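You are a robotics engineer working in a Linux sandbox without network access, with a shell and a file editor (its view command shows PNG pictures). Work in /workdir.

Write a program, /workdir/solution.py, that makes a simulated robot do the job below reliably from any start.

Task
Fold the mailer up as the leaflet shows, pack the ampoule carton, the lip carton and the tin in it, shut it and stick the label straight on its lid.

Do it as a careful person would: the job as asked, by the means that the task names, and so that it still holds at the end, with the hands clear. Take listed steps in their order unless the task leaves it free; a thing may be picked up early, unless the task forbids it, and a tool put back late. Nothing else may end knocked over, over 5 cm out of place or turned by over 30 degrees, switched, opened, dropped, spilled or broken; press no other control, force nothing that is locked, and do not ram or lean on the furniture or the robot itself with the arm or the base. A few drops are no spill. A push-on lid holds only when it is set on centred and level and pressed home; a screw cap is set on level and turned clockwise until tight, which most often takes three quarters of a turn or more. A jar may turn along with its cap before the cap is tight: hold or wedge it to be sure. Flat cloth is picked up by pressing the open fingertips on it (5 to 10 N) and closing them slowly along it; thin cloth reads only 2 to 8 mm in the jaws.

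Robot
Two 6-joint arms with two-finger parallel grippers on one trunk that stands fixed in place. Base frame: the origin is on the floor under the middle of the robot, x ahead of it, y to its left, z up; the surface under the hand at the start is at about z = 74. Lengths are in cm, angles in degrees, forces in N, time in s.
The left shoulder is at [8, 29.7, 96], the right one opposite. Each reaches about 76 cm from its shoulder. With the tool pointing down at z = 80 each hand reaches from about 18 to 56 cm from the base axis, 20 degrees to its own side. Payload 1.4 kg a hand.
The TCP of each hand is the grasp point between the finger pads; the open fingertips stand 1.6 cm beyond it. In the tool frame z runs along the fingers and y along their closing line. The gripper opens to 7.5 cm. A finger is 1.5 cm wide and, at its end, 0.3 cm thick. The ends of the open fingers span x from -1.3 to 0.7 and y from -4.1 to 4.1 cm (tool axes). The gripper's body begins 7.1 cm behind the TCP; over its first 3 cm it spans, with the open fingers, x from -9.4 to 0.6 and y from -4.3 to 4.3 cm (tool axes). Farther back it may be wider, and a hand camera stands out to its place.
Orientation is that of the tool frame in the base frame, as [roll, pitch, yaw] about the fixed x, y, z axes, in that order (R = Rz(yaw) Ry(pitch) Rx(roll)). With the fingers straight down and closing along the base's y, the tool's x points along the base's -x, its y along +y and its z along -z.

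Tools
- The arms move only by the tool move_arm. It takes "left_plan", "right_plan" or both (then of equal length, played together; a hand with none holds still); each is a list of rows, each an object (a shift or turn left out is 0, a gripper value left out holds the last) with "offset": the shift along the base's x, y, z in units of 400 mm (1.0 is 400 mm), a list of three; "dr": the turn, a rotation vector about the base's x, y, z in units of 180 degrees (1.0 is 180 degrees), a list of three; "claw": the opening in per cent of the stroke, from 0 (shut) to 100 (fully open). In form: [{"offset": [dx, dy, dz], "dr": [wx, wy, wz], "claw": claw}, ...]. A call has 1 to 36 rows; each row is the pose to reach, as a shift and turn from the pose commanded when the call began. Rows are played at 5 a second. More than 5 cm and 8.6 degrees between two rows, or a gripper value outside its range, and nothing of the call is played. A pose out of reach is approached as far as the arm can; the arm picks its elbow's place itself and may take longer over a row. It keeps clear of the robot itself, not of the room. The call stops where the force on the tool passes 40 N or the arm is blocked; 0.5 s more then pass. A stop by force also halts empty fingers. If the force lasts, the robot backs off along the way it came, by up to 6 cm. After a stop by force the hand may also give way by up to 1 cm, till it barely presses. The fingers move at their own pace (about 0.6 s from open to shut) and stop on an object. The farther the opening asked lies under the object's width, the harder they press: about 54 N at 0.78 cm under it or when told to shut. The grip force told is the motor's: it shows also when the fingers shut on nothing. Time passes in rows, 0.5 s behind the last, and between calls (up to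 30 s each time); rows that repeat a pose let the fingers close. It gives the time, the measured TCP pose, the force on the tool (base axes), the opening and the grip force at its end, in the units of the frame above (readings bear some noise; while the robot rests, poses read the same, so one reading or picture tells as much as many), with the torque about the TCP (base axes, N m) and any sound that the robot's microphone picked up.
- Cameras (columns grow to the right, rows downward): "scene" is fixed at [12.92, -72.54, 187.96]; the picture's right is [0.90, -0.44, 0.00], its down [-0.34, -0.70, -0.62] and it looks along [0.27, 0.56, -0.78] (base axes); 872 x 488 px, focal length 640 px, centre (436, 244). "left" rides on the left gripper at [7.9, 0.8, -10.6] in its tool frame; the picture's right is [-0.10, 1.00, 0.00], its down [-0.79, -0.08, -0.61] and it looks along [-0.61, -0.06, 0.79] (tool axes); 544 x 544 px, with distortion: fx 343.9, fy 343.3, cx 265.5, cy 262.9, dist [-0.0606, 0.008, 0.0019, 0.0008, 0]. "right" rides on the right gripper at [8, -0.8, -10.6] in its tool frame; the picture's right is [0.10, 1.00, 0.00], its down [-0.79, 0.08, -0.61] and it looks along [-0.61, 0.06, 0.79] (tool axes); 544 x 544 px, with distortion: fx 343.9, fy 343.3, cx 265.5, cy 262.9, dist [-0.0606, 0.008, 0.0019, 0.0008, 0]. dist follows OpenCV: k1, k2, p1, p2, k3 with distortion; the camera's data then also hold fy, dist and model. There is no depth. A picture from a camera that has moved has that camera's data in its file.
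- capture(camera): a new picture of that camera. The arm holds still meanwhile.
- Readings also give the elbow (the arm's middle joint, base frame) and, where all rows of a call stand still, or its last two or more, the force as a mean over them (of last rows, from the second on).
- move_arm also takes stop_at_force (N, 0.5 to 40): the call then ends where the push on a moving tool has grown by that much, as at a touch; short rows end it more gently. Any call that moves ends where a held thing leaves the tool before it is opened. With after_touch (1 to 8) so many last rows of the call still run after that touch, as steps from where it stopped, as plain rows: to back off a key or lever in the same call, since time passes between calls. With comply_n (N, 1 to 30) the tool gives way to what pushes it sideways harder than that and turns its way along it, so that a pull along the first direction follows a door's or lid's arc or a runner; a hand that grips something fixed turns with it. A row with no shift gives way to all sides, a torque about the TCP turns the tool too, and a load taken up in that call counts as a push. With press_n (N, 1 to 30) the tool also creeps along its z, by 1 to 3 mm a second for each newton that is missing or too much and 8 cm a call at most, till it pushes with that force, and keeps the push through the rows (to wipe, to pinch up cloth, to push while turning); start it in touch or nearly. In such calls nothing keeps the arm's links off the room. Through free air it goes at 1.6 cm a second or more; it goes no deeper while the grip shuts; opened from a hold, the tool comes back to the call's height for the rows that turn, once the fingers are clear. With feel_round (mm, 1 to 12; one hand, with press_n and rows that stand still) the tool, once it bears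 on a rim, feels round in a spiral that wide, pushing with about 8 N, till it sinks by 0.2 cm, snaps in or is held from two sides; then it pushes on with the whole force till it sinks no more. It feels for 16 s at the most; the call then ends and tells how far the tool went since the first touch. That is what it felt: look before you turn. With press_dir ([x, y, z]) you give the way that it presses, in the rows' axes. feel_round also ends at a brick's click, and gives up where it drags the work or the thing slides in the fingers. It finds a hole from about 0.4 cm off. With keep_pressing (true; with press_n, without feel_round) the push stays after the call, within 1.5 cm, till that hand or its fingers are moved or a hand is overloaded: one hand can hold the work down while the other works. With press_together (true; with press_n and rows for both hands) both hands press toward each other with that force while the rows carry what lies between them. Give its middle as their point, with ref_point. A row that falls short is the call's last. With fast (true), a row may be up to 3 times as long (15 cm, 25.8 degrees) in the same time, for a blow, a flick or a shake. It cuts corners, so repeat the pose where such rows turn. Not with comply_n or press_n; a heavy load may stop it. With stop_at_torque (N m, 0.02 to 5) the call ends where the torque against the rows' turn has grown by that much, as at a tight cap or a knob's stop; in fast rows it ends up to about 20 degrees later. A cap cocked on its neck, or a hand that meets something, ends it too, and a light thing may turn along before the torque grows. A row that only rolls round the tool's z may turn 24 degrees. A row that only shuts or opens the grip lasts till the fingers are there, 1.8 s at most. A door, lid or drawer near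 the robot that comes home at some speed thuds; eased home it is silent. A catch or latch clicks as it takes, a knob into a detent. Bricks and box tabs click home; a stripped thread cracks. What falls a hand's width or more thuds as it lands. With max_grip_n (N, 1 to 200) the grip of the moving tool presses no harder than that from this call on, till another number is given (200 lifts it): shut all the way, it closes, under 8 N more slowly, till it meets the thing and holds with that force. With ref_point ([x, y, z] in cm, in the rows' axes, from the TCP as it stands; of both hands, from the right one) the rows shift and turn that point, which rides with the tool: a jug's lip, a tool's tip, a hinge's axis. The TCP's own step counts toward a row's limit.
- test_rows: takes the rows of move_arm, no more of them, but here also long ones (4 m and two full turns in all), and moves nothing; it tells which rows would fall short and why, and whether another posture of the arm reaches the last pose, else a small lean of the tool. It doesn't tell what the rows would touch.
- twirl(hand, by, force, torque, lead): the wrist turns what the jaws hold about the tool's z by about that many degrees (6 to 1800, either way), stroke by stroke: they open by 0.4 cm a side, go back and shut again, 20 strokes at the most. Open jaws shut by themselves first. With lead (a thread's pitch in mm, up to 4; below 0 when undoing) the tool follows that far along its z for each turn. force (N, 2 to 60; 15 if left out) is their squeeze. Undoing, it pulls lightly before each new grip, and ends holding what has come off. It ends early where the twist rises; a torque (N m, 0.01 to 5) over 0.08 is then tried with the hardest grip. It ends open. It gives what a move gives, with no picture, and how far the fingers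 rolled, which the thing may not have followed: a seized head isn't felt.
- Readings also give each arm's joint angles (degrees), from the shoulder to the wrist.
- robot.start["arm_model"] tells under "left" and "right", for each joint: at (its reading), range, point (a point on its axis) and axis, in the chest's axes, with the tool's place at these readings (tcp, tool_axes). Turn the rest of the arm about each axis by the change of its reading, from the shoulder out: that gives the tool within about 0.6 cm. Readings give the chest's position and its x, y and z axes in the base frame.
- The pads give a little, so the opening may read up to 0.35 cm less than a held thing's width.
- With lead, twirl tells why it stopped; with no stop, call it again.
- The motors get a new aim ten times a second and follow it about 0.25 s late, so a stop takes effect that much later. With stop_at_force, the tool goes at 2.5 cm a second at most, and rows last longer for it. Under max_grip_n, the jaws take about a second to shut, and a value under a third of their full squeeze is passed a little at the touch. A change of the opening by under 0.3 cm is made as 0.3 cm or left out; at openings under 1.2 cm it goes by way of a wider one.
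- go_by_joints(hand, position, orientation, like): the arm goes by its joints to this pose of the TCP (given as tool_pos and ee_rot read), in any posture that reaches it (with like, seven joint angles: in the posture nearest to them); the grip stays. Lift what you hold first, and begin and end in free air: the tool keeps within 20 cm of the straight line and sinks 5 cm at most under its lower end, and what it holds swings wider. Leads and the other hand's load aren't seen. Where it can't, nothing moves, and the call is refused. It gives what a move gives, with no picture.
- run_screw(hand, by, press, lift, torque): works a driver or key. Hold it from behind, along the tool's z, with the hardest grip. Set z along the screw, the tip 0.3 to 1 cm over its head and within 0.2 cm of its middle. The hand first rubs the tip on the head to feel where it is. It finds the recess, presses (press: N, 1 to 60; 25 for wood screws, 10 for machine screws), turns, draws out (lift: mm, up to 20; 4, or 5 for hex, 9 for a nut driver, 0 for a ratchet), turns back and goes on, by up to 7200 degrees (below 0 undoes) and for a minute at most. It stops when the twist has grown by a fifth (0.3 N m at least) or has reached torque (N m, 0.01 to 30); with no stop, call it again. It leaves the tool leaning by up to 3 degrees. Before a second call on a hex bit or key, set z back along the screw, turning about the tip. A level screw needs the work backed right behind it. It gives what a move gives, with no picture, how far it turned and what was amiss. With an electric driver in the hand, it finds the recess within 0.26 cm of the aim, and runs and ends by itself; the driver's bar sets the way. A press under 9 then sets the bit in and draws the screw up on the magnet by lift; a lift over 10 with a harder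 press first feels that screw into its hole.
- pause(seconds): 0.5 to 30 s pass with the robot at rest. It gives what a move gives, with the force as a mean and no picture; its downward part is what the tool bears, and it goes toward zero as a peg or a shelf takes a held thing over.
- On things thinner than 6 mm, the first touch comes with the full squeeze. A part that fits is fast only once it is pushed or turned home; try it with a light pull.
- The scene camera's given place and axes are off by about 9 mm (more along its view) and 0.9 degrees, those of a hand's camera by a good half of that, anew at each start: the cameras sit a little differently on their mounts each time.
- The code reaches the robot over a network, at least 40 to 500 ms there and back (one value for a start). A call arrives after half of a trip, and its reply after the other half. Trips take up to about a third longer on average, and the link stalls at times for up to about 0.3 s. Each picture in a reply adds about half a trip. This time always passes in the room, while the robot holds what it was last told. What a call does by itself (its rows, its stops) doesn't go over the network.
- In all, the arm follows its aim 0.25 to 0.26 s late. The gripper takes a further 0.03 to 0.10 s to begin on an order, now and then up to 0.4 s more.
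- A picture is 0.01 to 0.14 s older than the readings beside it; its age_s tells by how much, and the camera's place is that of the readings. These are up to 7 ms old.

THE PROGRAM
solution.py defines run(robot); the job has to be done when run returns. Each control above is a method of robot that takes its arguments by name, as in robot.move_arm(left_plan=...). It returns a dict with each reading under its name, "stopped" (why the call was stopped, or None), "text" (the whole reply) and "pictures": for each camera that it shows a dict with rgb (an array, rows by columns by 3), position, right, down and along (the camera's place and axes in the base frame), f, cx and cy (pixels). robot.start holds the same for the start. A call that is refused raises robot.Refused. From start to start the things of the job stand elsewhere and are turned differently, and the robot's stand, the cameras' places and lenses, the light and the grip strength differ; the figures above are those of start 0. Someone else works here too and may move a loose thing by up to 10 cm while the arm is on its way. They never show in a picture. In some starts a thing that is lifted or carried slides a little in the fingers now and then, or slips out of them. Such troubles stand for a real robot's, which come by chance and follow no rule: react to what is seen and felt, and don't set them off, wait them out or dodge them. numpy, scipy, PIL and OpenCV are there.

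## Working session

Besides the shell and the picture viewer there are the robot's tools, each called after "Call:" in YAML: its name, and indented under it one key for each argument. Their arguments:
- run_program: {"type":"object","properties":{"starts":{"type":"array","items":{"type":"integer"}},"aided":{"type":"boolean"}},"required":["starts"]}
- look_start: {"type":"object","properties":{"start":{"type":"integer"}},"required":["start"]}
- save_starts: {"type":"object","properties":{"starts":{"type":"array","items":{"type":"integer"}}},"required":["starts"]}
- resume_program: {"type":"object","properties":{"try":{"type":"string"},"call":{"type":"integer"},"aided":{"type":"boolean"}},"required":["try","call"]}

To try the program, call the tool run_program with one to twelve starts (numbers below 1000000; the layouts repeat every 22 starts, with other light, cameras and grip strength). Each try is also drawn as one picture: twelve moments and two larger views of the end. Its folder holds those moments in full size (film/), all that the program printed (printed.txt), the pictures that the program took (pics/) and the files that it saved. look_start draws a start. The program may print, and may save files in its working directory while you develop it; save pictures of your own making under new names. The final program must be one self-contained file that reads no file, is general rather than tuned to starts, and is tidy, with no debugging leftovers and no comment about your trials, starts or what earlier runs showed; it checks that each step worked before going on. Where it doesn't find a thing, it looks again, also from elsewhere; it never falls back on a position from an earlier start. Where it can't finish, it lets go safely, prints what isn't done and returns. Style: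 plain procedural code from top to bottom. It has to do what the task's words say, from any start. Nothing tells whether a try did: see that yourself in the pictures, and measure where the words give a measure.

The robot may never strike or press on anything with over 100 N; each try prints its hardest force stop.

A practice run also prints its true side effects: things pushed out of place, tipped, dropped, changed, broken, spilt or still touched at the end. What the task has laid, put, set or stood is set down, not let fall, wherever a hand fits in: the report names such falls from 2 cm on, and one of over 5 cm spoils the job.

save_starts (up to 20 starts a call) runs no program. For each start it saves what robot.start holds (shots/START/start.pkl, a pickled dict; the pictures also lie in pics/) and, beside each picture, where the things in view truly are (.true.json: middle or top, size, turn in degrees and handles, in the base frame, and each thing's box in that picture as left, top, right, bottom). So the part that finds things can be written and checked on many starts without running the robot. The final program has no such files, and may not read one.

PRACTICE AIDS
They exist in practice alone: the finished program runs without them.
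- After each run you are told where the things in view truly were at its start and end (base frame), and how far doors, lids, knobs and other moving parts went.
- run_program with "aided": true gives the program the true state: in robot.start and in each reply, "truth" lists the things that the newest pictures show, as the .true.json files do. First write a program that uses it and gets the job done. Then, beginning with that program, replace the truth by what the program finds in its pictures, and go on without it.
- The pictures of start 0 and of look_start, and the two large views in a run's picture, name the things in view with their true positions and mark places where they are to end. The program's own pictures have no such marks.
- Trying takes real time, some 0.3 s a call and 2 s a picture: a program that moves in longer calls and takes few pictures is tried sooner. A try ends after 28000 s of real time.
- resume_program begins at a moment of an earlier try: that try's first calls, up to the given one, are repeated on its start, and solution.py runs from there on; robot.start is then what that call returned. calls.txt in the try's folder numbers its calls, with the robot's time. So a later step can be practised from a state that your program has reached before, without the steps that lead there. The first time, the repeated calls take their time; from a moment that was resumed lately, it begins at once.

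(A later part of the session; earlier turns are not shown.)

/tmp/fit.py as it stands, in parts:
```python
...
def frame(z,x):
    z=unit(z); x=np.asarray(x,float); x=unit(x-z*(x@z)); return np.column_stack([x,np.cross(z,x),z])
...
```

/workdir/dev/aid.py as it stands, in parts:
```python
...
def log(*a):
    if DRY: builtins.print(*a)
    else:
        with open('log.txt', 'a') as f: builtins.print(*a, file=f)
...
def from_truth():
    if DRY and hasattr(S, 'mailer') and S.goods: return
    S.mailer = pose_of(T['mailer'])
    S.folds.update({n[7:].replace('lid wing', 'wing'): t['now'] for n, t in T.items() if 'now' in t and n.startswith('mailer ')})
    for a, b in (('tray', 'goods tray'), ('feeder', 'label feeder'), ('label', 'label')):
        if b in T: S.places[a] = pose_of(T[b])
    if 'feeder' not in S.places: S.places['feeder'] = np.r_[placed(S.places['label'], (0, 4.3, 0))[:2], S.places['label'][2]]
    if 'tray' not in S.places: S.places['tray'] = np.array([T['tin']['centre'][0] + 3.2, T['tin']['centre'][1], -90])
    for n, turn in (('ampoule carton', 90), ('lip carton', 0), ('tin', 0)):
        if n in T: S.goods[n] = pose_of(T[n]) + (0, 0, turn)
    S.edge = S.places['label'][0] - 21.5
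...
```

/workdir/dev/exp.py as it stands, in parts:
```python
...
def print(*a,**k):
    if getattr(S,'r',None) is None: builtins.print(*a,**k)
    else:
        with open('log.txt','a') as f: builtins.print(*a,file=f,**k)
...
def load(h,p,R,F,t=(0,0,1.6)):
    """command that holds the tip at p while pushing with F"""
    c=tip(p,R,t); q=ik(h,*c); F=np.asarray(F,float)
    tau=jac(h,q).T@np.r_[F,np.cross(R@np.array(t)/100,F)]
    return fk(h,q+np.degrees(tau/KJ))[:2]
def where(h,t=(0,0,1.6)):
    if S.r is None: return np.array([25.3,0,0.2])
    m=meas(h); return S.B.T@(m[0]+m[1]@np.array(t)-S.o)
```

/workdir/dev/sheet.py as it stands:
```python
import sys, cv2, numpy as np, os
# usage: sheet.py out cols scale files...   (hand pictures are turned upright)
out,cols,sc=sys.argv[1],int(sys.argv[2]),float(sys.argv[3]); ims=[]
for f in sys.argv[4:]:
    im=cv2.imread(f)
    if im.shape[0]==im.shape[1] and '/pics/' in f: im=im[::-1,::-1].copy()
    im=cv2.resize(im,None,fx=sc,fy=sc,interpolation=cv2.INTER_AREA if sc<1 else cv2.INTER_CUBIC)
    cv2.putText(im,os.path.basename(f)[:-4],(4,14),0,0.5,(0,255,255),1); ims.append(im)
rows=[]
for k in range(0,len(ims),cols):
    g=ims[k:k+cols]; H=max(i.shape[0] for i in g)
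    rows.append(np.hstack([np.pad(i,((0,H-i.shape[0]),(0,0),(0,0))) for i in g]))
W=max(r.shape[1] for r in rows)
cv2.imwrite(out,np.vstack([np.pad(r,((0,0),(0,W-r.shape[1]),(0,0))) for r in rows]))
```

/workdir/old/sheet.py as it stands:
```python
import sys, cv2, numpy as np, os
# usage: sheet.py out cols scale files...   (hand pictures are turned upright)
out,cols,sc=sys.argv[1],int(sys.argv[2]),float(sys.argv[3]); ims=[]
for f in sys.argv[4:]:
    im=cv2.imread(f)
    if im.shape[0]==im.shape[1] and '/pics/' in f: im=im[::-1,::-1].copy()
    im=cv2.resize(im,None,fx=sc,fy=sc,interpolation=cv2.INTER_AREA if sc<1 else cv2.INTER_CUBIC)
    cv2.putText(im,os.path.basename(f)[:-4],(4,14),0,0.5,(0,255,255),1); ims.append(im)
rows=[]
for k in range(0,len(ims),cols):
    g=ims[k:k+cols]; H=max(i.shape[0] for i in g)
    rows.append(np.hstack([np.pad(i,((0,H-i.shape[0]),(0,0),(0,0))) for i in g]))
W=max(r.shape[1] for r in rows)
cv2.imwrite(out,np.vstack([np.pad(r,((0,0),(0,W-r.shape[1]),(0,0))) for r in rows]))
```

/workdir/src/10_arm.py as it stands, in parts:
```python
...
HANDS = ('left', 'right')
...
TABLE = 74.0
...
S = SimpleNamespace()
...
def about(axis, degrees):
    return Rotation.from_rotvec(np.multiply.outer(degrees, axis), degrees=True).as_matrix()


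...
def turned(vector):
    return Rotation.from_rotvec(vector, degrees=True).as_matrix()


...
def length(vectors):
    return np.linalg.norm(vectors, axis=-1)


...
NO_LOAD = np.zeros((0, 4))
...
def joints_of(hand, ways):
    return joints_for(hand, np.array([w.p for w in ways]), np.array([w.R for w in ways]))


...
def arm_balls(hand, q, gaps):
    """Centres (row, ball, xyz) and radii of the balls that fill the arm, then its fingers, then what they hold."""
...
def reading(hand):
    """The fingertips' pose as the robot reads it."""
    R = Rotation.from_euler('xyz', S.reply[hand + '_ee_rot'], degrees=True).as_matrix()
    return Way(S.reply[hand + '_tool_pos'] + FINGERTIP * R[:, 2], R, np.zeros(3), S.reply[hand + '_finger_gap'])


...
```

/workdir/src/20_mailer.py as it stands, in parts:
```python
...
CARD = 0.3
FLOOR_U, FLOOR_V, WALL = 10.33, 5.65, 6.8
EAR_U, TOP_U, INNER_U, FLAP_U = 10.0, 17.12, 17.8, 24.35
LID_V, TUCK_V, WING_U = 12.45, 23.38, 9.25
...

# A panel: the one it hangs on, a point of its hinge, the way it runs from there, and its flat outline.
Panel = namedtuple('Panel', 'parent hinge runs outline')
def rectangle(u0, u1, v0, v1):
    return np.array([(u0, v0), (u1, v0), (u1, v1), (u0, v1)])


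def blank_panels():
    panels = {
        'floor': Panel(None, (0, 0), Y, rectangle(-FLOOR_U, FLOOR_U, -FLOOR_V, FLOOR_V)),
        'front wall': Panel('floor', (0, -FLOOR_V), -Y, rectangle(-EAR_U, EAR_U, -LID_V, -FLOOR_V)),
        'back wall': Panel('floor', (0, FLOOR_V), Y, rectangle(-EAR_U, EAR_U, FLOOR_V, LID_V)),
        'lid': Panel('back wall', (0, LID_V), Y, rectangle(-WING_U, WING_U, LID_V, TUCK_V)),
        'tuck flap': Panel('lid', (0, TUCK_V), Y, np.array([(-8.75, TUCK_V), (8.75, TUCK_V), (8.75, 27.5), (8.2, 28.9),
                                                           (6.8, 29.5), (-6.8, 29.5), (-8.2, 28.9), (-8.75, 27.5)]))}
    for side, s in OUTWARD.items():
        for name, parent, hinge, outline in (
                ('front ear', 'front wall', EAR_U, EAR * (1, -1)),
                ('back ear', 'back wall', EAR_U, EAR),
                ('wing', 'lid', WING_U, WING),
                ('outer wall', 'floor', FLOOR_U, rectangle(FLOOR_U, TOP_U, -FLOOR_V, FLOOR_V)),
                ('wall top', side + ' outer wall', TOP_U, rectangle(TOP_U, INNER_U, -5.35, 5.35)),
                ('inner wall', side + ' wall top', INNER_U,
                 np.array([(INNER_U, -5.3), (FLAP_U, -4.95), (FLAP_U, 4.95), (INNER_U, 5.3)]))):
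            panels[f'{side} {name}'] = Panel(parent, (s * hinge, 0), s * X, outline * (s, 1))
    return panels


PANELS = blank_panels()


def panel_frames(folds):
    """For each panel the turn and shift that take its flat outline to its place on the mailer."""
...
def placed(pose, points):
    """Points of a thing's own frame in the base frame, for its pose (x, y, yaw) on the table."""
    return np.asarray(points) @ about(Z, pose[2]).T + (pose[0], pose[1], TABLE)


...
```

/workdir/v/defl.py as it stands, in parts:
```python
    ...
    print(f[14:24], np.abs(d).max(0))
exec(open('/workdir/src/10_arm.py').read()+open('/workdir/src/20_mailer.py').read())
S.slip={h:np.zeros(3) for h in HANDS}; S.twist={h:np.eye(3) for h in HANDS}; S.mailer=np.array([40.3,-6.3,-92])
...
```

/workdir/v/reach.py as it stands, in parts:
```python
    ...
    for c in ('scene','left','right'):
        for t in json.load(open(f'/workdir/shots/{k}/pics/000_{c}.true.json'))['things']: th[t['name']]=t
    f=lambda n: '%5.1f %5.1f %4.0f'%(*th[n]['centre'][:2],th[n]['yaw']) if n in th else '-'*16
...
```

```bash
cd /workdir && dev/lg - 'cap |CHECK|FAIL|TEXT|floor|choose|TRAVEL' | cut -c1-170
```

```text
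runs/062_start1
#6 cap s 40.2,-5.5,-94 t0 
== CHECKPOINT straight call 6 t=13.5
#9 cap l 40.2,-5.5,-94 t0 
   TEXT  ['left hand out of reach, approached as far as the arm can: row 1 (row 1: the arm would meet the other arm; short by 1.5 cm and 4.0 degrees)'] [5.0, -1.7, 18.9] 
#14 cap r 40.2,-5.5,-94 t0 
floor 0.036521188453186415 edge 0.15779947901574953
#27 cap r 40.7,-5.6,-91 t0 
#29 cap r 40.7,-5.6,-91 t0 
floor 0.0371778287732033 edge 0.15114253457335192
#42 cap r 41.6,-5.9,-87 t0 fw:32
#53 cap r 41.6,-5.9,-86 t0 fw:88 lfe:-38 rfe:-38
== CHECKPOINT front call 54 t=83.4
#57 cap l 41.6,-6.0,-86 t0 fw:88 lfe:-38 rfe:-38
#61 cap r 43.0,-5.8,-86 t0 fw:84 lfe:-38 rfe:-38
#76 cap r 43.1,-5.7,-85 t0 fw:84 lfe:-38 rfe:92
== CHECKPOINT rfe call 79 t=115.2
#82 cap r 43.1,-5.7,-85 t0 fw:84 lfe:-38 rfe:92
#86 cap l 42.8,-5.7,-86 t0 fw:87 lfe:-38 rfe:92
#101 cap l 43.1,-5.8,-87 t0 fw:87 lfe:-23 rfe:92
== CHECKPOINT lfe call 104 t=146.5
#110 cap s 38.8,-6.7,-87 t0 fw:87 lfe:-23 rfe:92
== CHECKPOINT near call 110 t=161.6
  choose crease r {'R': 2, 'leans': (25, 35)} cost 4.4 margin 51 q3 114 strain 0 room 0.4 (0.1s) cloud 0.4 ball 23 row 2/13 at [33.  2.  8.] table 6.6 beam 9.5
#113 cap l 38.8,-6.7,-87 t0 fw:87 lfe:-23 rfe:92
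#117 cap r 38.8,-6.7,-87 t0 fw:87 lfe:-23 rfe:92
#122 cap r 38.8,-6.6,-87 t0 fw:87 lfe:-23 rfe:92 riw:10 rwT:4
#126 cap r 38.8,-6.6,-87 t0 fw:87 lfe:-23 rfe:92 riw:18 rwT:6
== CHECKPOINT rightflap call 127 t=189.1
#130 cap l 38.8,-6.7,-87 t0 fw:87 lfe:-23 rfe:92 riw:18 rwT:6
#134 cap r 38.8,-6.7,-87 t0 fw:87 rfe:92 riw:18 rwT:6
#139 cap r 38.8,-6.6,-87 t0 fw:87 rbe:22 rfe:92 riw:17 rwT:6
#143 cap r 38.8,-6.6,-87 t0 fw:87 rbe:96 riw:17 rwT:6
== CHECKPOINT rightear call 144 t=218.6
#147 cap r 38.8,-6.6,-87 t0 fw:87 rbe:96 rfe:92 rwT:6
#151 cap l 38.8,-6.6,-87 t0 fw:87 rbe:96 rfe:92 rwT:6
#156 cap l 38.8,-6.7,-87 t0 fw:87 rbe:96 rfe:92 rwT:6
#160 cap l 38.8,-6.7,-87 t0 fw:87 liw:10 rbe:96 rfe:92 rwT:6
== CHECKPOINT leftflap call 161 t=246.5
#164 cap r 38.8,-6.7,-87 t0 fw:87 liw:10 rbe:96 rfe:92
#168 cap l 38.8,-6.7,-87 t0 fw:87 liw:10 rbe:96 rfe:92 rwT:6
#173 cap l 38.8,-6.7,-87 t0 fw:87 lbe:21 liw:10 rbe:96 rfe:92 rwT:6
#177 cap l 38.8,-6.7,-87 t0 fw:87 lbe:96 liw:10 rbe:96 rfe:92 rwT:6
== CHECKPOINT leftear call 178 t=276.7
#181 cap l 38.8,-6.7,-87 t0 fw:87 lbe:96 lfe:-23 rbe:96 rfe:92 rwT:6
#185 cap r 38.9,-6.8,-87 t0 fw:87 lbe:96 lfe:-23 rbe:96 rfe:92
#189 cap r 38.9,-6.8,-88 t0 bw:64 fw:87 lbe:96 lfe:-23 rbe:89 rfe:92 riw:17 rwT:6
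#194 cap r 38.9,-6.8,-88 t0 bw:26 fw:87 lbe:96 lfe:-23 rbe:89 rfe:92 rwT:6
#198 cap r 38.9,-6.9,-88 t0 bw:84 fw:87 lbe:96 lfe:-23 rbe:90 rfe:92 riw:17 rwT:6
  choose roll_side l {'forward': 28} cost 4.8 margin 22 q3 111 strain 0 room 0.3 (0.0s) cloud 0.3 ball 45 row 3/21 at [-29.  -3.   2.] table 4.0 beam 5.0 arm 7.9
#202 cap l 38.9,-7.0,-88 t0 bw:85 fw:87 liw:10 rbe:89 rfe:92 riw:17 rwT:6
   TEXT  ['heard: click, click'] [3.7, -6.5, 0.9] [0.3, -1.2, 9.5]
  choose roll_side r {'forward': 28} cost 25.3 margin 24 q3 119 strain 0 room -0.3 (0.0s) cloud -0.3 ball 22 row 3/21 at [37.  3.  8.] table 4.0 beam 6.4 arm 6.8
#247 cap r 39.0,-7.5,-88 t1 bw:86 fw:76 lbe:90 lfe:-44 liw:103 low:90 lwT:78 riw:17 rwT:6
   TEXT  ["right hand out of reach, approached as far as the arm can: row 1 (row 1: the arm would meet the robot's body; short by 1.0 cm and 2.0 degrees)"] [-0.6, -1.0, 7
FAILED the tabs of the right wall did not click home
FAILED the tabs of the right wall did not click home
```

```bash
cd /workdir && d=runs/062_start1; ls $d/pics/*.png | grep -v scene | wc -l; python3 dev/sheet.py v/a.png 5 0.6 $(ls $d/pics/*.png | grep -v scene | sed -n '3,4p;6,12p;13,15p;18,19p;31,36p')
```

```text
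37
```

View /workdir/v/a.png

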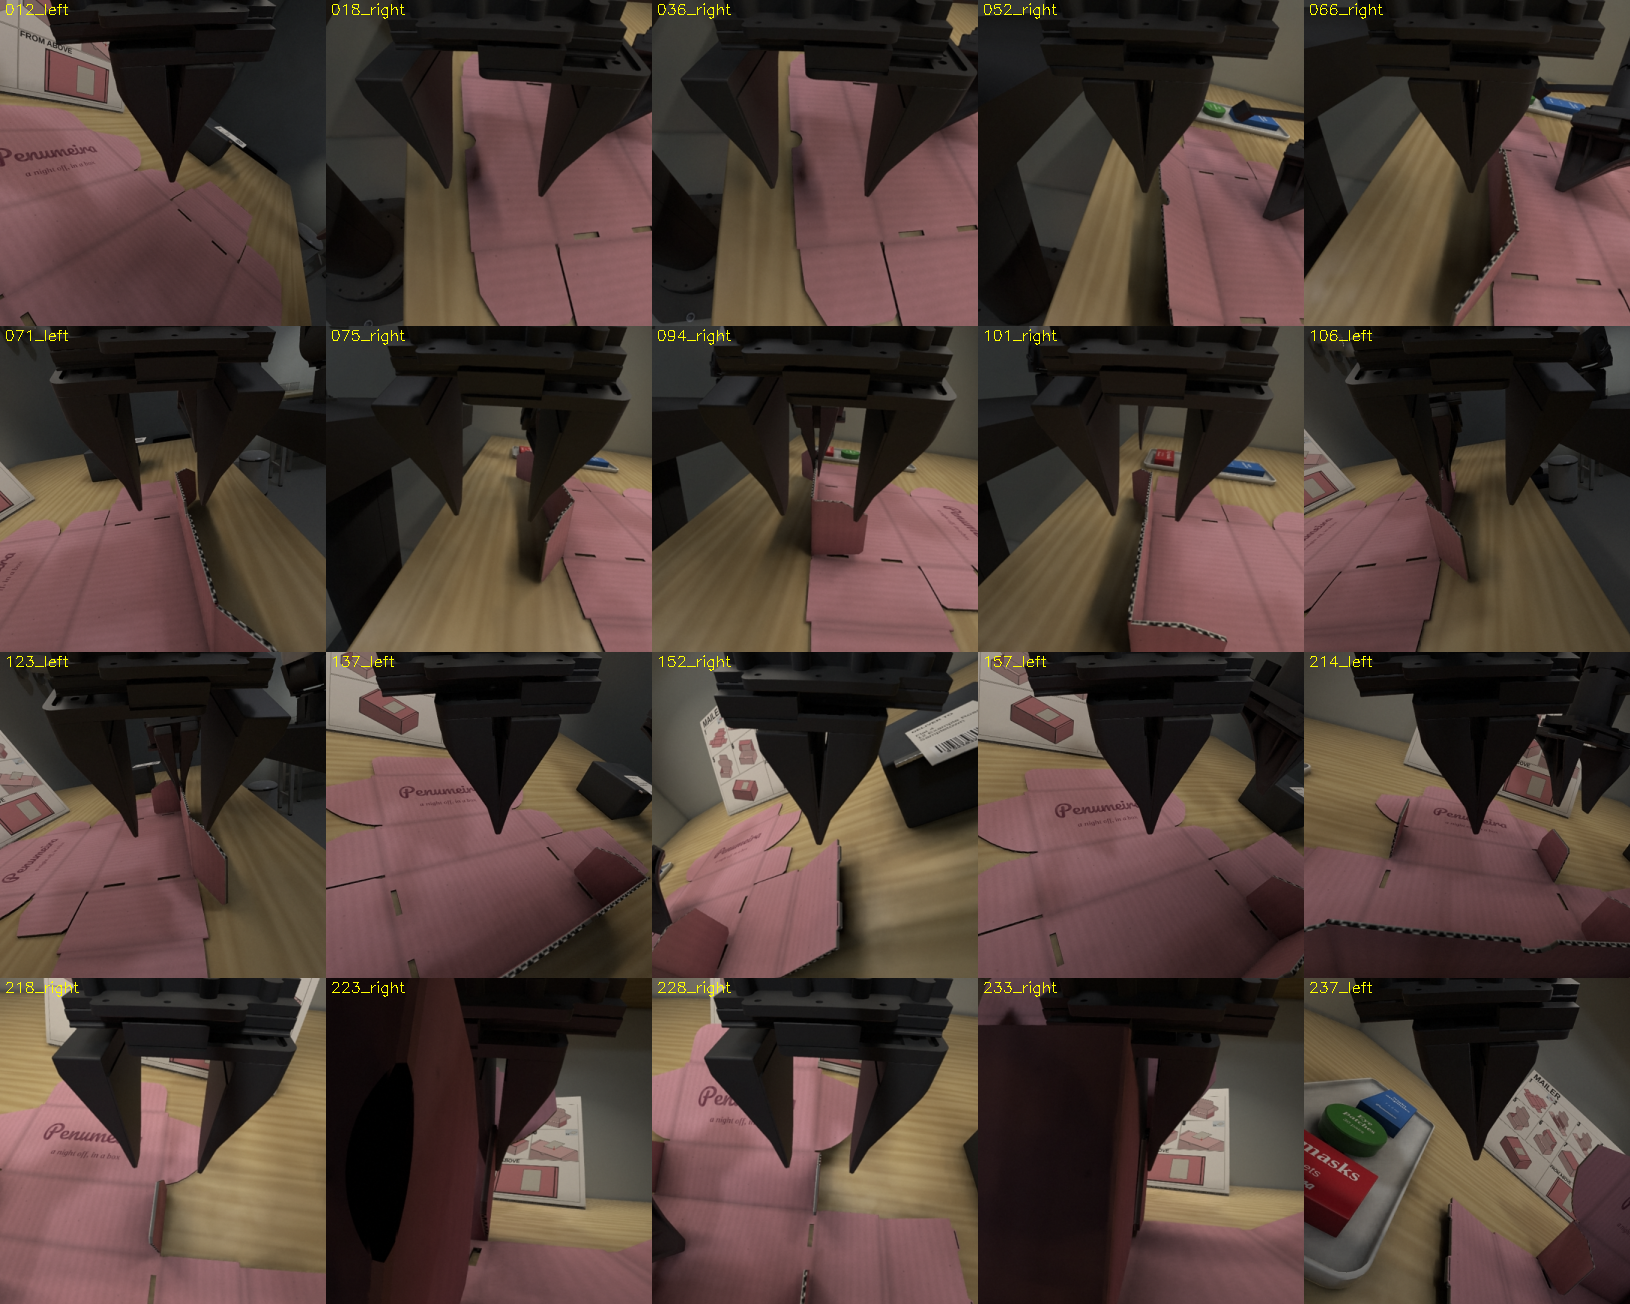

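```bash
cd /workdir && python3 - <<'E'
import pickle, numpy as np, cv2, glob, json
s=pickle.load(open('shots/1/start.pkl','rb'))
for c,p in s['pictures'].items(): print(c,{k:(v if k!='rgb' else v.shape) for k,v in p.items()})
tiles=[]
for cam in ('scene','left','right'):
    H=np.zeros((400,400))
    for k in range(22):
        p=pickle.load(open(f'shots/{k}/start.pkl','rb'))['pictures'][cam]
        a=cv2.GaussianBlur(p['rgb'].astype(np.float32),(0,0),1)+2
        m=a.max(2)>45
        x=np.log(a[...,0]/a[...,1])[m]; y=np.log(a[...,2]/a[...,1])[m]
        H+=np.histogram2d(y,x,400,[[-1,1],[-0.6,1.4]])[0]
    t=cv2.applyColorMap((255*np.log1p(H)/np.log1p(H.max())).astype(np.uint8),cv2.COLORMAP_TURBO)
    for v in np.arange(-1,1.5,0.2):
        cv2.line(t,(int((v+.6)*200),0),(int((v+.6)*200),400),(90,90,90) if abs(v)>.01 else (255,255,255),1); cv2.line(t,(0,int((v+1)*200)),(400,int((v+1)*200)),(90,90,90) if abs(v)>.01 else (255,255,255),1)
    tiles.append(t)
cv2.imwrite('v/b.png',np.hstack(tiles))
for k in range(22):
    ps=pickle.load(open(f'shots/{k}/start.pkl','rb'))['pictures']
    print(k,[(c[0],round(p['f']),p['rgb'].shape[:2]) for c,p in ps.items()], np.round(ps['scene']['position']), np.round(ps['left']['down'],2))
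E
python3 dev/sheet.py v/a.png 11 0.27 shots/{0..21}/pics/000_left.png shots/{0..21}/pics/000_right.png
```

```text
scene {'position': array([ 16.58,   2.03, 182.67]), 'right': array([-0.0411, -0.9992,  0.    ]), 'down': array([-0.9547,  0.0392, -0.2949]), 'along': array([ 0.2946, -0.0121, -0.9555]), 'f': 636.2, 'cx': 436.0, 'cy': 244.0, 'age_s': 0.095, 'rgb': (488, 872, 3)}
right {'position': array([ 19.77, -44.65, 108.7 ]), 'right': array([-0.0922,  0.9956, -0.0144]), 'down': array([0.7893, 0.0819, 0.6086]), 'along': array([ 0.607 ,  0.0448, -0.7934]), 'f': 343.9, 'cx': 265.5, 'cy': 262.9, 'fy': 343.3, 'dist': array([-0.0606,  0.008 ,  0.0019,  0.0008,  0.    ]), 'model': 'radial', 'age_s': 0.03, 'rgb': (544, 544, 3)}
left {'position': array([ 16.65,  49.09, 106.31]), 'right': array([0.0952, 0.9954, 0.0047]), 'down': array([ 0.7918, -0.0787,  0.6057]), 'along': array([ 0.6034, -0.0539, -0.7957]), 'f': 343.9, 'cx': 265.5, 'cy': 262.9, 'fy': 343.3, 'dist': array([-0.0606,  0.008 ,  0.0019,  0.0008,  0.    ]), 'model': 'radial', 'age_s': 0.023, 'rgb': (544, 544, 3)}
0 [('s', 640, (488, 872)), ('r', 344, (544, 544)), ('l', 344, (544, 544))] [ 13. -73. 188.] [ 0.8  -0.08  0.6 ]
1 [('s', 636, (488, 872)), ('r', 344, (544, 544)), ('l', 344, (544, 544))] [ 17.   2. 183.] [ 0.79 -0.08  0.61]
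2 [('s', 670, (488, 872)), ('r', 344, (544, 544)), ('l', 344, (544, 544))] [ 12.   1. 216.] [ 0.79 -0.07  0.61]
3 [('s', 670, (488, 872)), ('r', 344, (544, 544)), ('l', 344, (544, 544))] [-57. -73. 206.] [ 0.79 -0.08  0.61]
4 [('s', 601, (488, 872)), ('r', 344, (544, 544)), ('l', 344, (544, 544))] [  6. -35. 168.] [ 0.78 -0.09  0.61]
5 [('s', 476, (488, 872)), ('r', 344, (544, 544)), ('l', 344, (544, 544))] [ 33. -56. 169.] [ 0.79 -0.08  0.61]
6 [('s', 515, (488, 872)), ('r', 344, (544, 544)), ('l', 344, (544, 544))] [ 26. -66. 163.] [ 0.79 -0.08  0.61]
7 [('s', 494, (488, 872)), ('r', 344, (544, 544)), ('l', 344, (544, 544))] [ 32. -48. 166.] [ 0.79 -0.08  0.61]
8 [('s', 670, (488, 872)), ('r', 344, (544, 544)), ('l', 344, (544, 544))] [-53. -71. 209.] [ 0.79 -0.09  0.61]
9 [('s', 536, (488, 872)), ('r', 344, (544, 544)), ('l', 344, (544, 544))] [ 45. -73. 150.] [ 0.79 -0.08  0.61]
10 [('s', 582, (488, 872)), ('r', 344, (544, 544)), ('l', 344, (544, 544))] [ 24. -25. 176.] [ 0.78 -0.08  0.62]
11 [('s', 474, (488, 872)), ('r', 344, (544, 544)), ('l', 344, (544, 544))] [ 29. -54. 162.] [ 0.78 -0.07  0.63]
12 [('s', 616, (488, 872)), ('r', 344, (544, 544)), ('l', 344, (544, 544))] [ 21. -68. 140.] [ 0.79 -0.09  0.61]
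13 [('s', 670, (488, 872)), ('r', 344, (544, 544)), ('l', 344, (544, 544))] [   0. -121.  202.] [ 0.78 -0.08  0.62]
14 [('s', 539, (488, 872)), ('r', 344, (544, 544)), ('l', 344, (544, 544))] [ 21. -83. 146.] [ 0.78 -0.08  0.62]
15 [('s', 618, (488, 872)), ('r', 344, (544, 544)), ('l', 344, (544, 544))] [ 19.  -3. 182.] [ 0.79 -0.07  0.61]
16 [('s', 410, (488, 872)), ('r', 344, (544, 544)), ('l', 344, (544, 544))] [ 28. -13. 183.] [ 0.79 -0.08  0.61]
17 [('s', 506, (488, 872)), ('r', 344, (544, 544)), ('l', 344, (544, 544))] [ 20. -69. 156.] [ 0.79 -0.09  0.61]
18 [('s', 670, (488, 872)), ('r', 344, (544, 544)), ('l', 344, (544, 544))] [-38. -56. 175.] [ 0.79 -0.08  0.61]
19 [('s', 482, (488, 872)), ('r', 344, (544, 544)), ('l', 344, (544, 544))] [ 40. -65. 161.] [ 0.79 -0.09  0.61]
20 [('s', 526, (488, 872)), ('r', 344, (544, 544)), ('l', 344, (544, 544))] [ 12. -57. 149.] [ 0.79 -0.08  0.61]
21 [('s', 560, (488, 872)), ('r', 344, (544, 544)), ('l', 344, (544, 544))] [ 25. -67. 138.] [ 0.78 -0.08  0.62]
```

View /workdir/v/b.png

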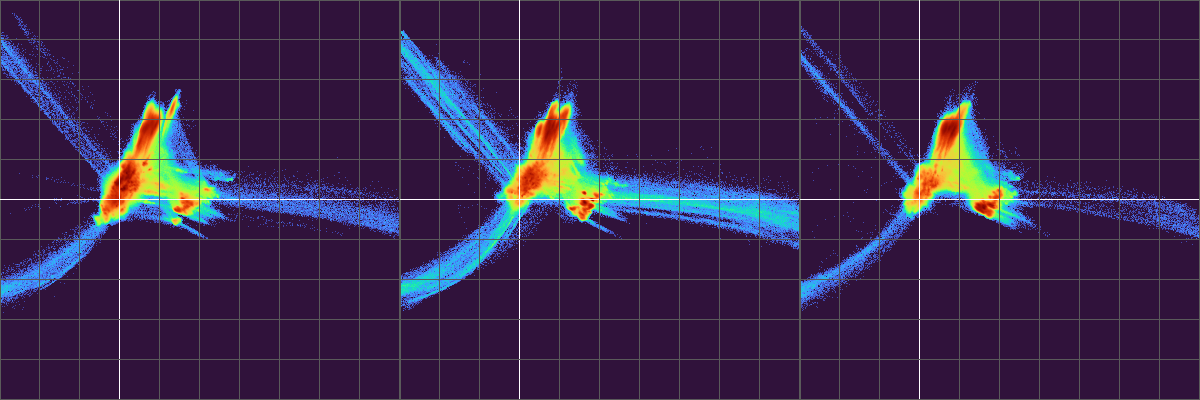

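View /workdir/v/a.png

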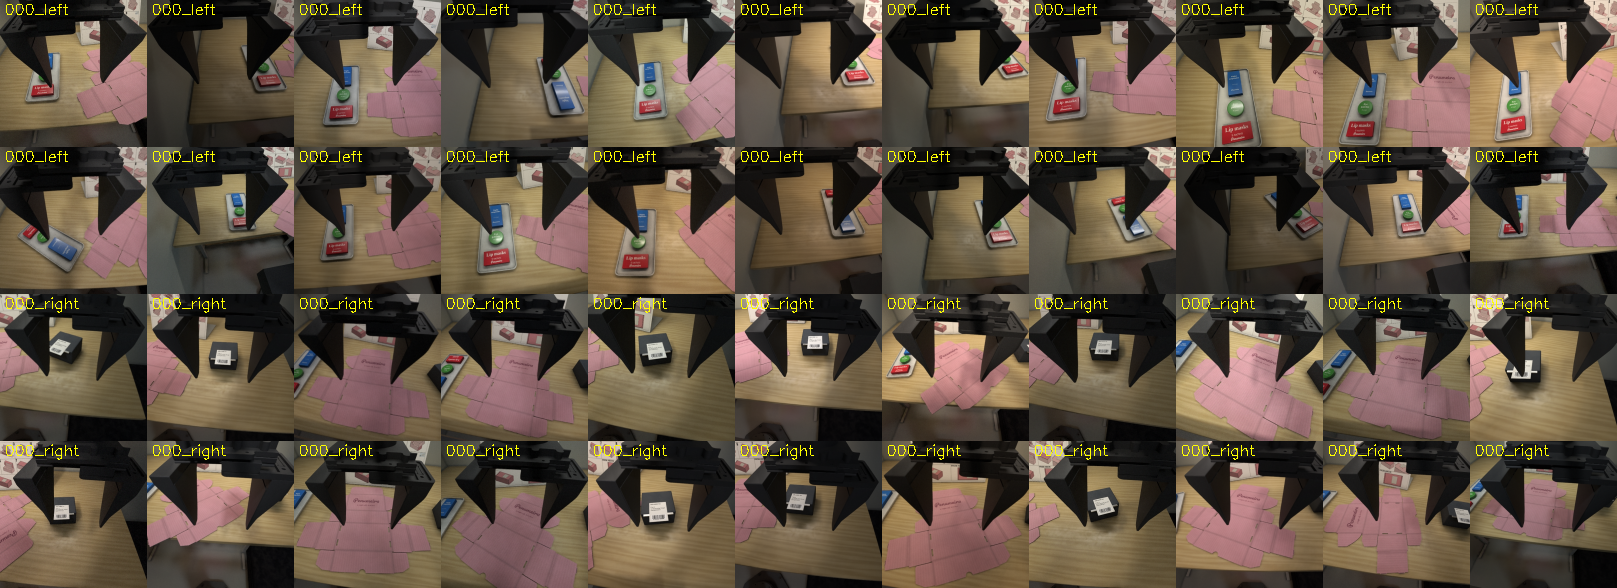

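```bash
cd /workdir && cat dev/sheet.py && cat > src/30_vision.py <<'E'


# ---------------------------------------------------------------- pictures

def smoothed(image, sigma):
    return cv2.GaussianBlur(image, (0, 0), sigma)


def disc(radius):
    return cv2.getStructuringElement(cv2.MORPH_ELLIPSE, (2 * radius + 1,) * 2)


def view_of(camera, data):
    """A picture without distortion, with its pixels sorted by colour and its camera's place as the robot reads it."""
    view = SimpleNamespace(camera=camera, f=data['f'], centre=np.array([data['cx'], data['cy']]), origin=np.array(data['position']))
    view.axes = Rotation.from_matrix(np.column_stack([data['right'], data['down'], data['along']])).as_matrix()
    view.pivot, rgb = view.origin, data['rgb']
    if 'dist' in data:
        given, wanted = (np.array([[view.f, 0, data['cx']], [0, fy, data['cy']], [0, 0, 1]]) for fy in (data['fy'], view.f))
        rgb = cv2.undistort(rgb, given, np.array(data['dist']), None, wanted)
    if camera in HANDS:
        view.pivot = reading(camera).p
        view.origin = view.origin + reading(camera).R @ S.mount[camera]
    view.rgb = smoothed(rgb.astype(np.float32), 1.2) + 2
    red, green, blue = view.rgb.transpose(2, 0, 1)
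    view.bright, warm, cool = view.rgb.max(2), np.log(red / green), np.log(blue / green)
    lit = view.bright > 35
    view.colours = {'card': lit & (warm + cool > 0.15) & (warm > 0.17) & (warm < 0.85),
                    'wood': (view.bright > 55) & (warm + cool < -0.08) & (cool < -0.24) & (warm > 0.05),
                    'white': (view.bright > 90) & (abs(warm) < 0.17) & (abs(cool + 0.04) < 0.18),
                    'ampoule carton': lit & (cool - warm > 0.3) & (cool > 0.12),
                    'lip carton': lit & (warm > 0.65) & (cool > -0.15),
                    'tin': lit & (warm < -0.12) & (cool < -0.2)}
    return view


def eye_of(view, error):
    """The camera's true place and axes, given by how much it is shifted and turned from where it is read."""
    turn = turned(error[3:6])
    return view.pivot + error[:3] + turn @ (view.origin - view.pivot), turn @ view.axes


def rays_of(view, eye, pixels):
    return np.c_[(pixels - view.centre) / view.f, np.ones(len(pixels))] @ eye[1].T


def projected(view, eye, points):
    """Pixels and depths."""
    local = (points - eye[0]) @ eye[1]
    return view.centre + view.f * local[:, :2] / np.maximum(local[:, 2:], 0.5), local[:, 2]


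def on_level(view, eye, pixels, height):
    rays = rays_of(view, eye, pixels)
    return eye[0] + rays * (TABLE + height - eye[0][2]) / np.minimum(rays[:, 2:], -0.02)


def clear_of_arms(view, pixels):
    """Which of these pixels surely do not show the robot."""
    eye = eye_of(view, S.error[view.camera])
    rays = rays_of(view, eye, pixels)
    rays /= length(rays)[:, None]
    clear = np.ones(len(pixels), bool)
    for hand in HANDS:
        centres, radii = arm_balls(hand, joints_of(hand, [reading(hand)]), [reading(hand).gap])
        own = hand == view.camera
        centres = centres[0] - (view.origin if own else eye[0])
        rays_here = rays @ eye[1] @ view.axes.T if own else rays
        radii = radii + (0.55 if own else 1.5)
        apart = length(centres) > radii + 0.3
        clear &= (rays_here @ centres[apart].T < np.sqrt(length(centres[apart]) ** 2 - radii[apart] ** 2)).all(1)
    return clear


def at_pixels(image, pixels):
    columns, rows = np.clip(np.round(pixels).astype(int), 0, np.array(image.shape[1::-1]) - 1).T
    return image[rows, columns]


def add_card_marks(view):
    """Adds the card's edges (pixels and outward normals) and a grid of pixels that show card or bare table."""
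    pink = smoothed(view.rgb @ np.float32([1, -2, 1]), 0.8)
    scale = 125 / np.maximum(cv2.dilate(pink, disc(4)), 14)
    slopes = [cv2.Sobel(pink, cv2.CV_32F, *order) * scale for order in ((1, 0), (0, 1))]
    pixels = np.argwhere(cv2.Canny(*(slope.astype(np.int16) for slope in slopes), 60, 110, L2gradient=True))[::2, ::-1].astype(float)
    normals = -np.column_stack([at_pixels(slope, pixels) for slope in slopes])
    normals /= length(normals)[:, None]
    card = view.colours['card']
    keep = at_pixels(card, pixels - 2 * normals) & at_pixels(card, pixels - 4 * normals) & clear_of_arms(view, pixels)
    keep &= ((pixels > 3) & (pixels < np.array(card.shape[::-1]) - 4)).all(1)
    pixels, normals = pixels[keep], normals[keep]
    both = at_pixels(card, pixels + 3 * normals) & at_pixels(card, pixels + 6 * normals)
    view.edges, view.normals = np.vstack([pixels, pixels[both]]), np.vstack([normals, -normals[both]])
    grid = np.mgrid[4:card.shape[1]:8, 4:card.shape[0]:8].reshape(2, -1).T.astype(float)
    grid = grid[(at_pixels(card, grid) | at_pixels(view.colours['wood'], grid)) & clear_of_arms(view, grid)]
    view.grid, view.on_card = grid, at_pixels(card, grid)


# ---------------------------------------------------------------- fitting the mailer to a picture

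NAMES = list(PANELS)
CELL, CORNER = 0.05, np.array([-26, -14])


def flat_map():
    """The flat blank as a map that holds the number of the panel at each place, or -1."""
    image = np.full((900, 1040), -1, np.int16)
    for number, outline in [*enumerate(panel.outline for panel in PANELS.values()), *((-1, slot) for slot in SLOTS)]:
        cv2.fillPoly(image, [np.round(8 * (outline - CORNER) / CELL).astype(np.int32)], number, shift=3)
    return image


FLAT_MAP = flat_map()


def panel_at(points):
    return at_pixels(FLAT_MAP, (points - CORNER) / CELL)


def rim_samples():
    """Points round the panels: panel, place, direction along the rim, and the panel beyond if it is a hinge."""
    rows = []
    for outline in [panel.outline for panel in PANELS.values()] + SLOTS:
        for a, b in zip(outline, np.roll(outline, -1, 0)):
            count = int(np.ceil(length(b - a) / 0.3))
            points = a + np.outer((np.arange(count) + 0.5) / count, b - a)
            for along in ((b - a) / length(b - a), (a - b) / length(b - a)):
                left = 0.09 * np.array([-along[1], along[0]])
                rows += [(inside, *p, *along, beyond) for p, inside, beyond in zip(points, panel_at(points + left), panel_at(points - left))
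                         if inside >= 0 and inside != beyond]
    rows = np.unique(np.round(rows, 3), axis=0)
    return SimpleNamespace(panel=rows[:, 0].astype(int), place=rows[:, 1:3], along=rows[:, 3:5], beyond=rows[:, 5].astype(int))


def hangs_on(name, root):
    return name == root or name is not None and hangs_on(PANELS[name].parent, root)


RIM = rim_samples()
CARRIED_BY = np.array([[hangs_on(name, root) for root in NAMES[1:]] for name in NAMES])
HINGES = np.array([[(*panel.hinge, 0), np.cross(panel.runs, Z)] for panel in PANELS.values()])


def posed(state, origin):
    """The panels' axes and origins, and the camera's place in each panel's frame. A state is the camera's error, the pose and the folds."""
    frames = panel_frames(dict(zip(NAMES[1:], state[9:])))
    axes = about(Z, state[8]) @ np.array([frames[name][0] for name in NAMES])
    origins = placed(state[6:9], [frames[name][1] for name in NAMES])
    return axes, origins, np.einsum('pij,pi->pj', axes, origin - origins)


def first_hit(axes, seen_from, rays):
    """After how many of its lengths each ray meets the card."""
    local = rays @ axes
    rise = np.where(abs(local[..., 2]) < 1e-6, 1e-6, local[..., 2])
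    reach = (np.sign(seen_from[:, 2:]) * CARD / 2 - seen_from[:, 2:]) / rise
    met = panel_at((seen_from[:, None, :2] + reach[..., None] * local[..., :2]).reshape(-1, 2)).reshape(reach.shape)
    return np.where((met == np.arange(len(NAMES))[:, None]) & (reach > 0), reach, np.inf).min(0)


def visible_rim(view, state):
    """The edges that the camera should see: pixels, outward normals, and how far they move outward with the state."""
    eye = eye_of(view, state)
    axes, origins, seen_from = posed(state, eye[0])
    face = np.sign(seen_from[:, 2])
    points = np.einsum('nij,nj->ni', axes[RIM.panel], np.c_[RIM.place, face[RIM.panel] * CARD / 2]) + origins[RIM.panel]
    pixels, depth = projected(view, eye, points)
    fold = state[8 + np.maximum(RIM.panel, RIM.beyond)]
    keep = (RIM.beyond < 0) | (abs(fold) > 25) & ((face[RIM.panel] * fold < 0) | (face[RIM.beyond] * fold < 0))
    keep &= (depth > 1.5) & (abs(pixels - view.centre) < 1.15 * view.centre).all(1)
    keep[keep] = first_hit(axes, seen_from, points[keep] - eye[0]) > 1 - 0.4 / depth[keep]
    points, pixels, depth, panel = points[keep], pixels[keep], depth[keep], RIM.panel[keep]
    outward = face[panel, None] * np.cross(np.einsum('nij,nj->ni', axes[panel, :, :2], RIM.along[keep]), eye[0] - points)
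    normals = outward @ eye[1][:, :2]
    slope = outward * (view.f / depth / length(normals))[:, None]

    def turning(pivots):
        return np.radians(np.cross(points - pivots, slope))
    hinge_points, hinge_axes = np.einsum('pij,pkj->kpi', axes, HINGES)[:, 1:]
    folding = np.einsum('pni,pi->np', turning((hinge_points + origins[1:])[:, None]), hinge_axes) * CARRIED_BY[panel]
    moves = np.c_[-slope, -turning(view.pivot + state[:3]), slope[:, :2], turning(origins[0])[:, 2], folding]
    return pixels, normals / length(normals)[:, None], moves


def matched(view, state, scale):
    """For each edge in the picture: how far it lies outside its partner on the model, its weight, and the partner's moves."""
    pixels, normals, moves = visible_rim(view, state)
    if len(pixels) == 0 or len(view.edges) == 0:
        return np.zeros(0), np.zeros(0), np.zeros((0, len(state)))
    reach = 2.5 * scale + 6
    distance, partner = cKDTree(np.c_[pixels, reach * normals]).query(np.c_[view.edges, reach * view.normals])
    misses = ((view.edges - pixels[partner]) * normals[partner]).sum(1)
    return misses, 1 / (1 + (misses / scale) ** 2 + (distance / reach) ** 4) ** 2, moves[partner]


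def stray_share(view, state):
    """The card that is seen outside the model and the table that is seen inside it, as a share of the card seen."""
    eye = eye_of(view, state)
    axes, _, seen_from = posed(state, eye[0])
    covered = np.isfinite(first_hit(axes, seen_from, rays_of(view, eye, view.grid)))
    return (covered != view.on_card).sum() / max(view.on_card.sum(), 1)


def fitted(view, start, prior, spread, scales=(32, 32, 22, 16, 11, 8, 6, 4, 3, 2, 2)):
    """Moves the model's edges onto the picture's, from coarse to fine."""
    state = start.copy()
    for scale in scales:
        misses, weights, moves = matched(view, state, scale)
        pull = moves.T * weights / (3 * scale) ** 2
        information = pull @ moves + np.diag(spread ** -2.0)
        state += np.linalg.solve(information, pull @ misses + (prior - state) / spread ** 2)
    return SimpleNamespace(state=state, support=weights.sum(), stray=stray_share(view, state),
                           doubt=np.sqrt(np.diag(np.linalg.inv(information))))
E
python3 - <<'E'
p='/workdir/src/20_mailer.py'; s=open(p).read()
s=s.replace("PANELS = blank_panels()\n","PANELS = blank_panels()\nSLOTS = [rectangle(9.42, 9.88, 1.83, 4.27) * signs for signs in product((-1, 1), (-1, 1))]\n")
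s=s.replace("-Y, rectangle(-EAR_U, EAR_U, -LID_V, -FLOOR_V)),","-Y, np.vstack([rectangle(EAR_U, -EAR_U, -FLOOR_V, -LID_V)[[3, 0, 1, 2]], NOTCH])),")
s=s.replace("# A panel: the one","NOTCH = np.array([(-1.2, 0), (-1.05, 0.6), (-0.6, 1.05), (0, 1.2), (0.6, 1.05), (1.05, 0.6), (1.2, 0)]) - (0, LID_V)\n\n# A panel: the one",1).replace("22.8)])\n\nNOTCH","22.8)])\nNOTCH")
open(p,'w').write(s)
E
cat > dev/vis.py <<'E'
import glob, pickle, json, sys, time
exec(''.join(open(p).read() for p in sorted(glob.glob('/workdir/src/*.py'))))
from PIL import Image
np.set_printoptions(precision=2, suppress=True, linewidth=200)
S.load = {h: NO_LOAD for h in HANDS}; S.mount = {h: np.zeros(3) for h in HANDS}; S.error = {c: np.zeros(6) for c in (*HANDS, 'scene')}
def log(*a): print(*a)
def short(n): return ''.join(w[0] if w not in ('wing', 'top') else w[0].upper() for w in n.split())
def load_picture(path):
    d = json.load(open(path[:-4] + '.json')); d['rgb'] = np.array(Image.open(path).convert('RGB')); return d
def truth_state(T):
    m = T['mailer']; folds = {n[7:].replace('lid wing', 'wing'): t['now'] for n, t in T.items() if 'now' in t}
    return np.r_[np.zeros(6), m['centre'][:2], m['yaw'], [folds.get(n, 0) for n in NAMES[1:]]]
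def looks(run):
    d = glob.glob(f'/workdir/runs/{run}*')[0]; L = pickle.load(open(d + '/looks.pkl', 'rb'))
    files = sorted(glob.glob(d + '/pics/*.png'), key=lambda f: int(f.split('/')[-1].split('_')[0]))[-len(L):]
    for l, f in zip(L, files):
        assert f.endswith(l['camera'] + '.png'), f
        l['file'] = f
    return L
def open_look(l):
    S.reply = l['reply']; v = view_of(l['camera'], load_picture(l['file'])); add_card_marks(v); return v
def open_shot(k, camera):
    S.reply = pickle.load(open(f'/workdir/shots/{k}/start.pkl', 'rb'))
    T = {t['name']: t for c in ('scene', 'left', 'right') for t in json.load(open(f'/workdir/shots/{k}/pics/000_{c}.true.json'))['things']}
    v = view_of(camera, S.reply['pictures'][camera]); add_card_marks(v); return v, T
def draw(view, state, text='', zoom=1):
    im = np.clip(view.rgb[..., ::-1] * 1.3, 0, 255).astype(np.uint8).copy()
    im = cv2.resize(im, None, fx=zoom, fy=zoom)
    for p in view.edges: cv2.circle(im, tuple(np.round((p + .5) * zoom - .5).astype(int)), 0, (0, 255, 255), -1)
    if state is not None:
        for p in visible_rim(view, state)[0]: cv2.circle(im, tuple(np.round((p + .5) * zoom - .5).astype(int)), 1, (255, 120, 0), -1)
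    if view.camera != 'scene': im = im[::-1, ::-1].copy()
    cv2.putText(im, text, (4, 22), 0, 0.7, (0, 255, 0), 2)
    return im
def sheet(ims, cols, scale=1.0, out='/workdir/v/a.png'):
    ims = [cv2.resize(i, (int(544 * scale), int(544 * scale * i.shape[0] / i.shape[1])), interpolation=cv2.INTER_AREA) for i in ims]
    h = max(i.shape[0] for i in ims); ims = [np.pad(i, ((0, h - i.shape[0]), (0, 0), (0, 0))) for i in ims]
    ims += [ims[0] * 0] * (-len(ims) % cols)
    cv2.imwrite(out, np.vstack([np.hstack(ims[k:k + cols]) for k in range(0, len(ims), cols)]))
E
cat > v/f1.py <<'E'
exec(open('/workdir/dev/vis.py').read())
print(len(RIM.panel))
ims=[]
for k,l in enumerate(looks('062')):
    if l['camera']=='scene': continue
    t=time.time(); v=open_look(l); s=truth_state(l['truth']); t1=time.time()
    f=fitted(v,s,s,np.r_[[1]*3,[4]*3,0.05,0.05,0.4,[2]*(len(s)-9)])
    print(k,l['call'],l['camera'][0],f.state[:6],'sup %.0f/%d stray %.3f'%(f.support,len(v.edges),f.stray),'%.2f %.2f'%(t1-t,time.time()-t1), np.round(l['reply'][l['camera']+'_joint angles']).astype(int))
    if k in (1,2,5,6,9,10,12,16,19,33,34,38): ims.append(draw(v,f.state,str(k)))
sheet(ims,4,0.75)
E
python3 v/f1.py
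```

```text
import sys, cv2, numpy as np, os
# usage: sheet.py out cols scale files...   (hand pictures are turned upright)
out,cols,sc=sys.argv[1],int(sys.argv[2]),float(sys.argv[3]); ims=[]
for f in sys.argv[4:]:
    im=cv2.imread(f)
    if im.shape[0]==im.shape[1] and '/pics/' in f: im=im[::-1,::-1].copy()
    im=cv2.resize(im,None,fx=sc,fy=sc,interpolation=cv2.INTER_AREA if sc<1 else cv2.INTER_CUBIC)
    cv2.putText(im,os.path.basename(f)[:-4],(4,14),0,0.5,(0,255,255),1); ims.append(im)
rows=[]
for k in range(0,len(ims),cols):
    g=ims[k:k+cols]; H=max(i.shape[0] for i in g)
    rows.append(np.hstack([np.pad(i,((0,H-i.shape[0]),(0,0),(0,0))) for i in g]))
W=max(r.shape[1] for r in rows)
cv2.imwrite(out,np.vstack([np.pad(r,((0,0),(0,W-r.shape[1]),(0,0))) for r in rows]))
3194Traceback (most recent call last):
  File "/workdir/v/f1.py", line 6, in <module>
    t=time.time(); v=open_look(l); s=truth_state(l['truth']); t1=time.time()
                     ~~~~~~~~~^^^
  File "<string>", line 21, in open_look
  File "<string>", line 533, in view_of
  File "<string>", line 196, in reading
KeyError: 'left_ee_rot'
```

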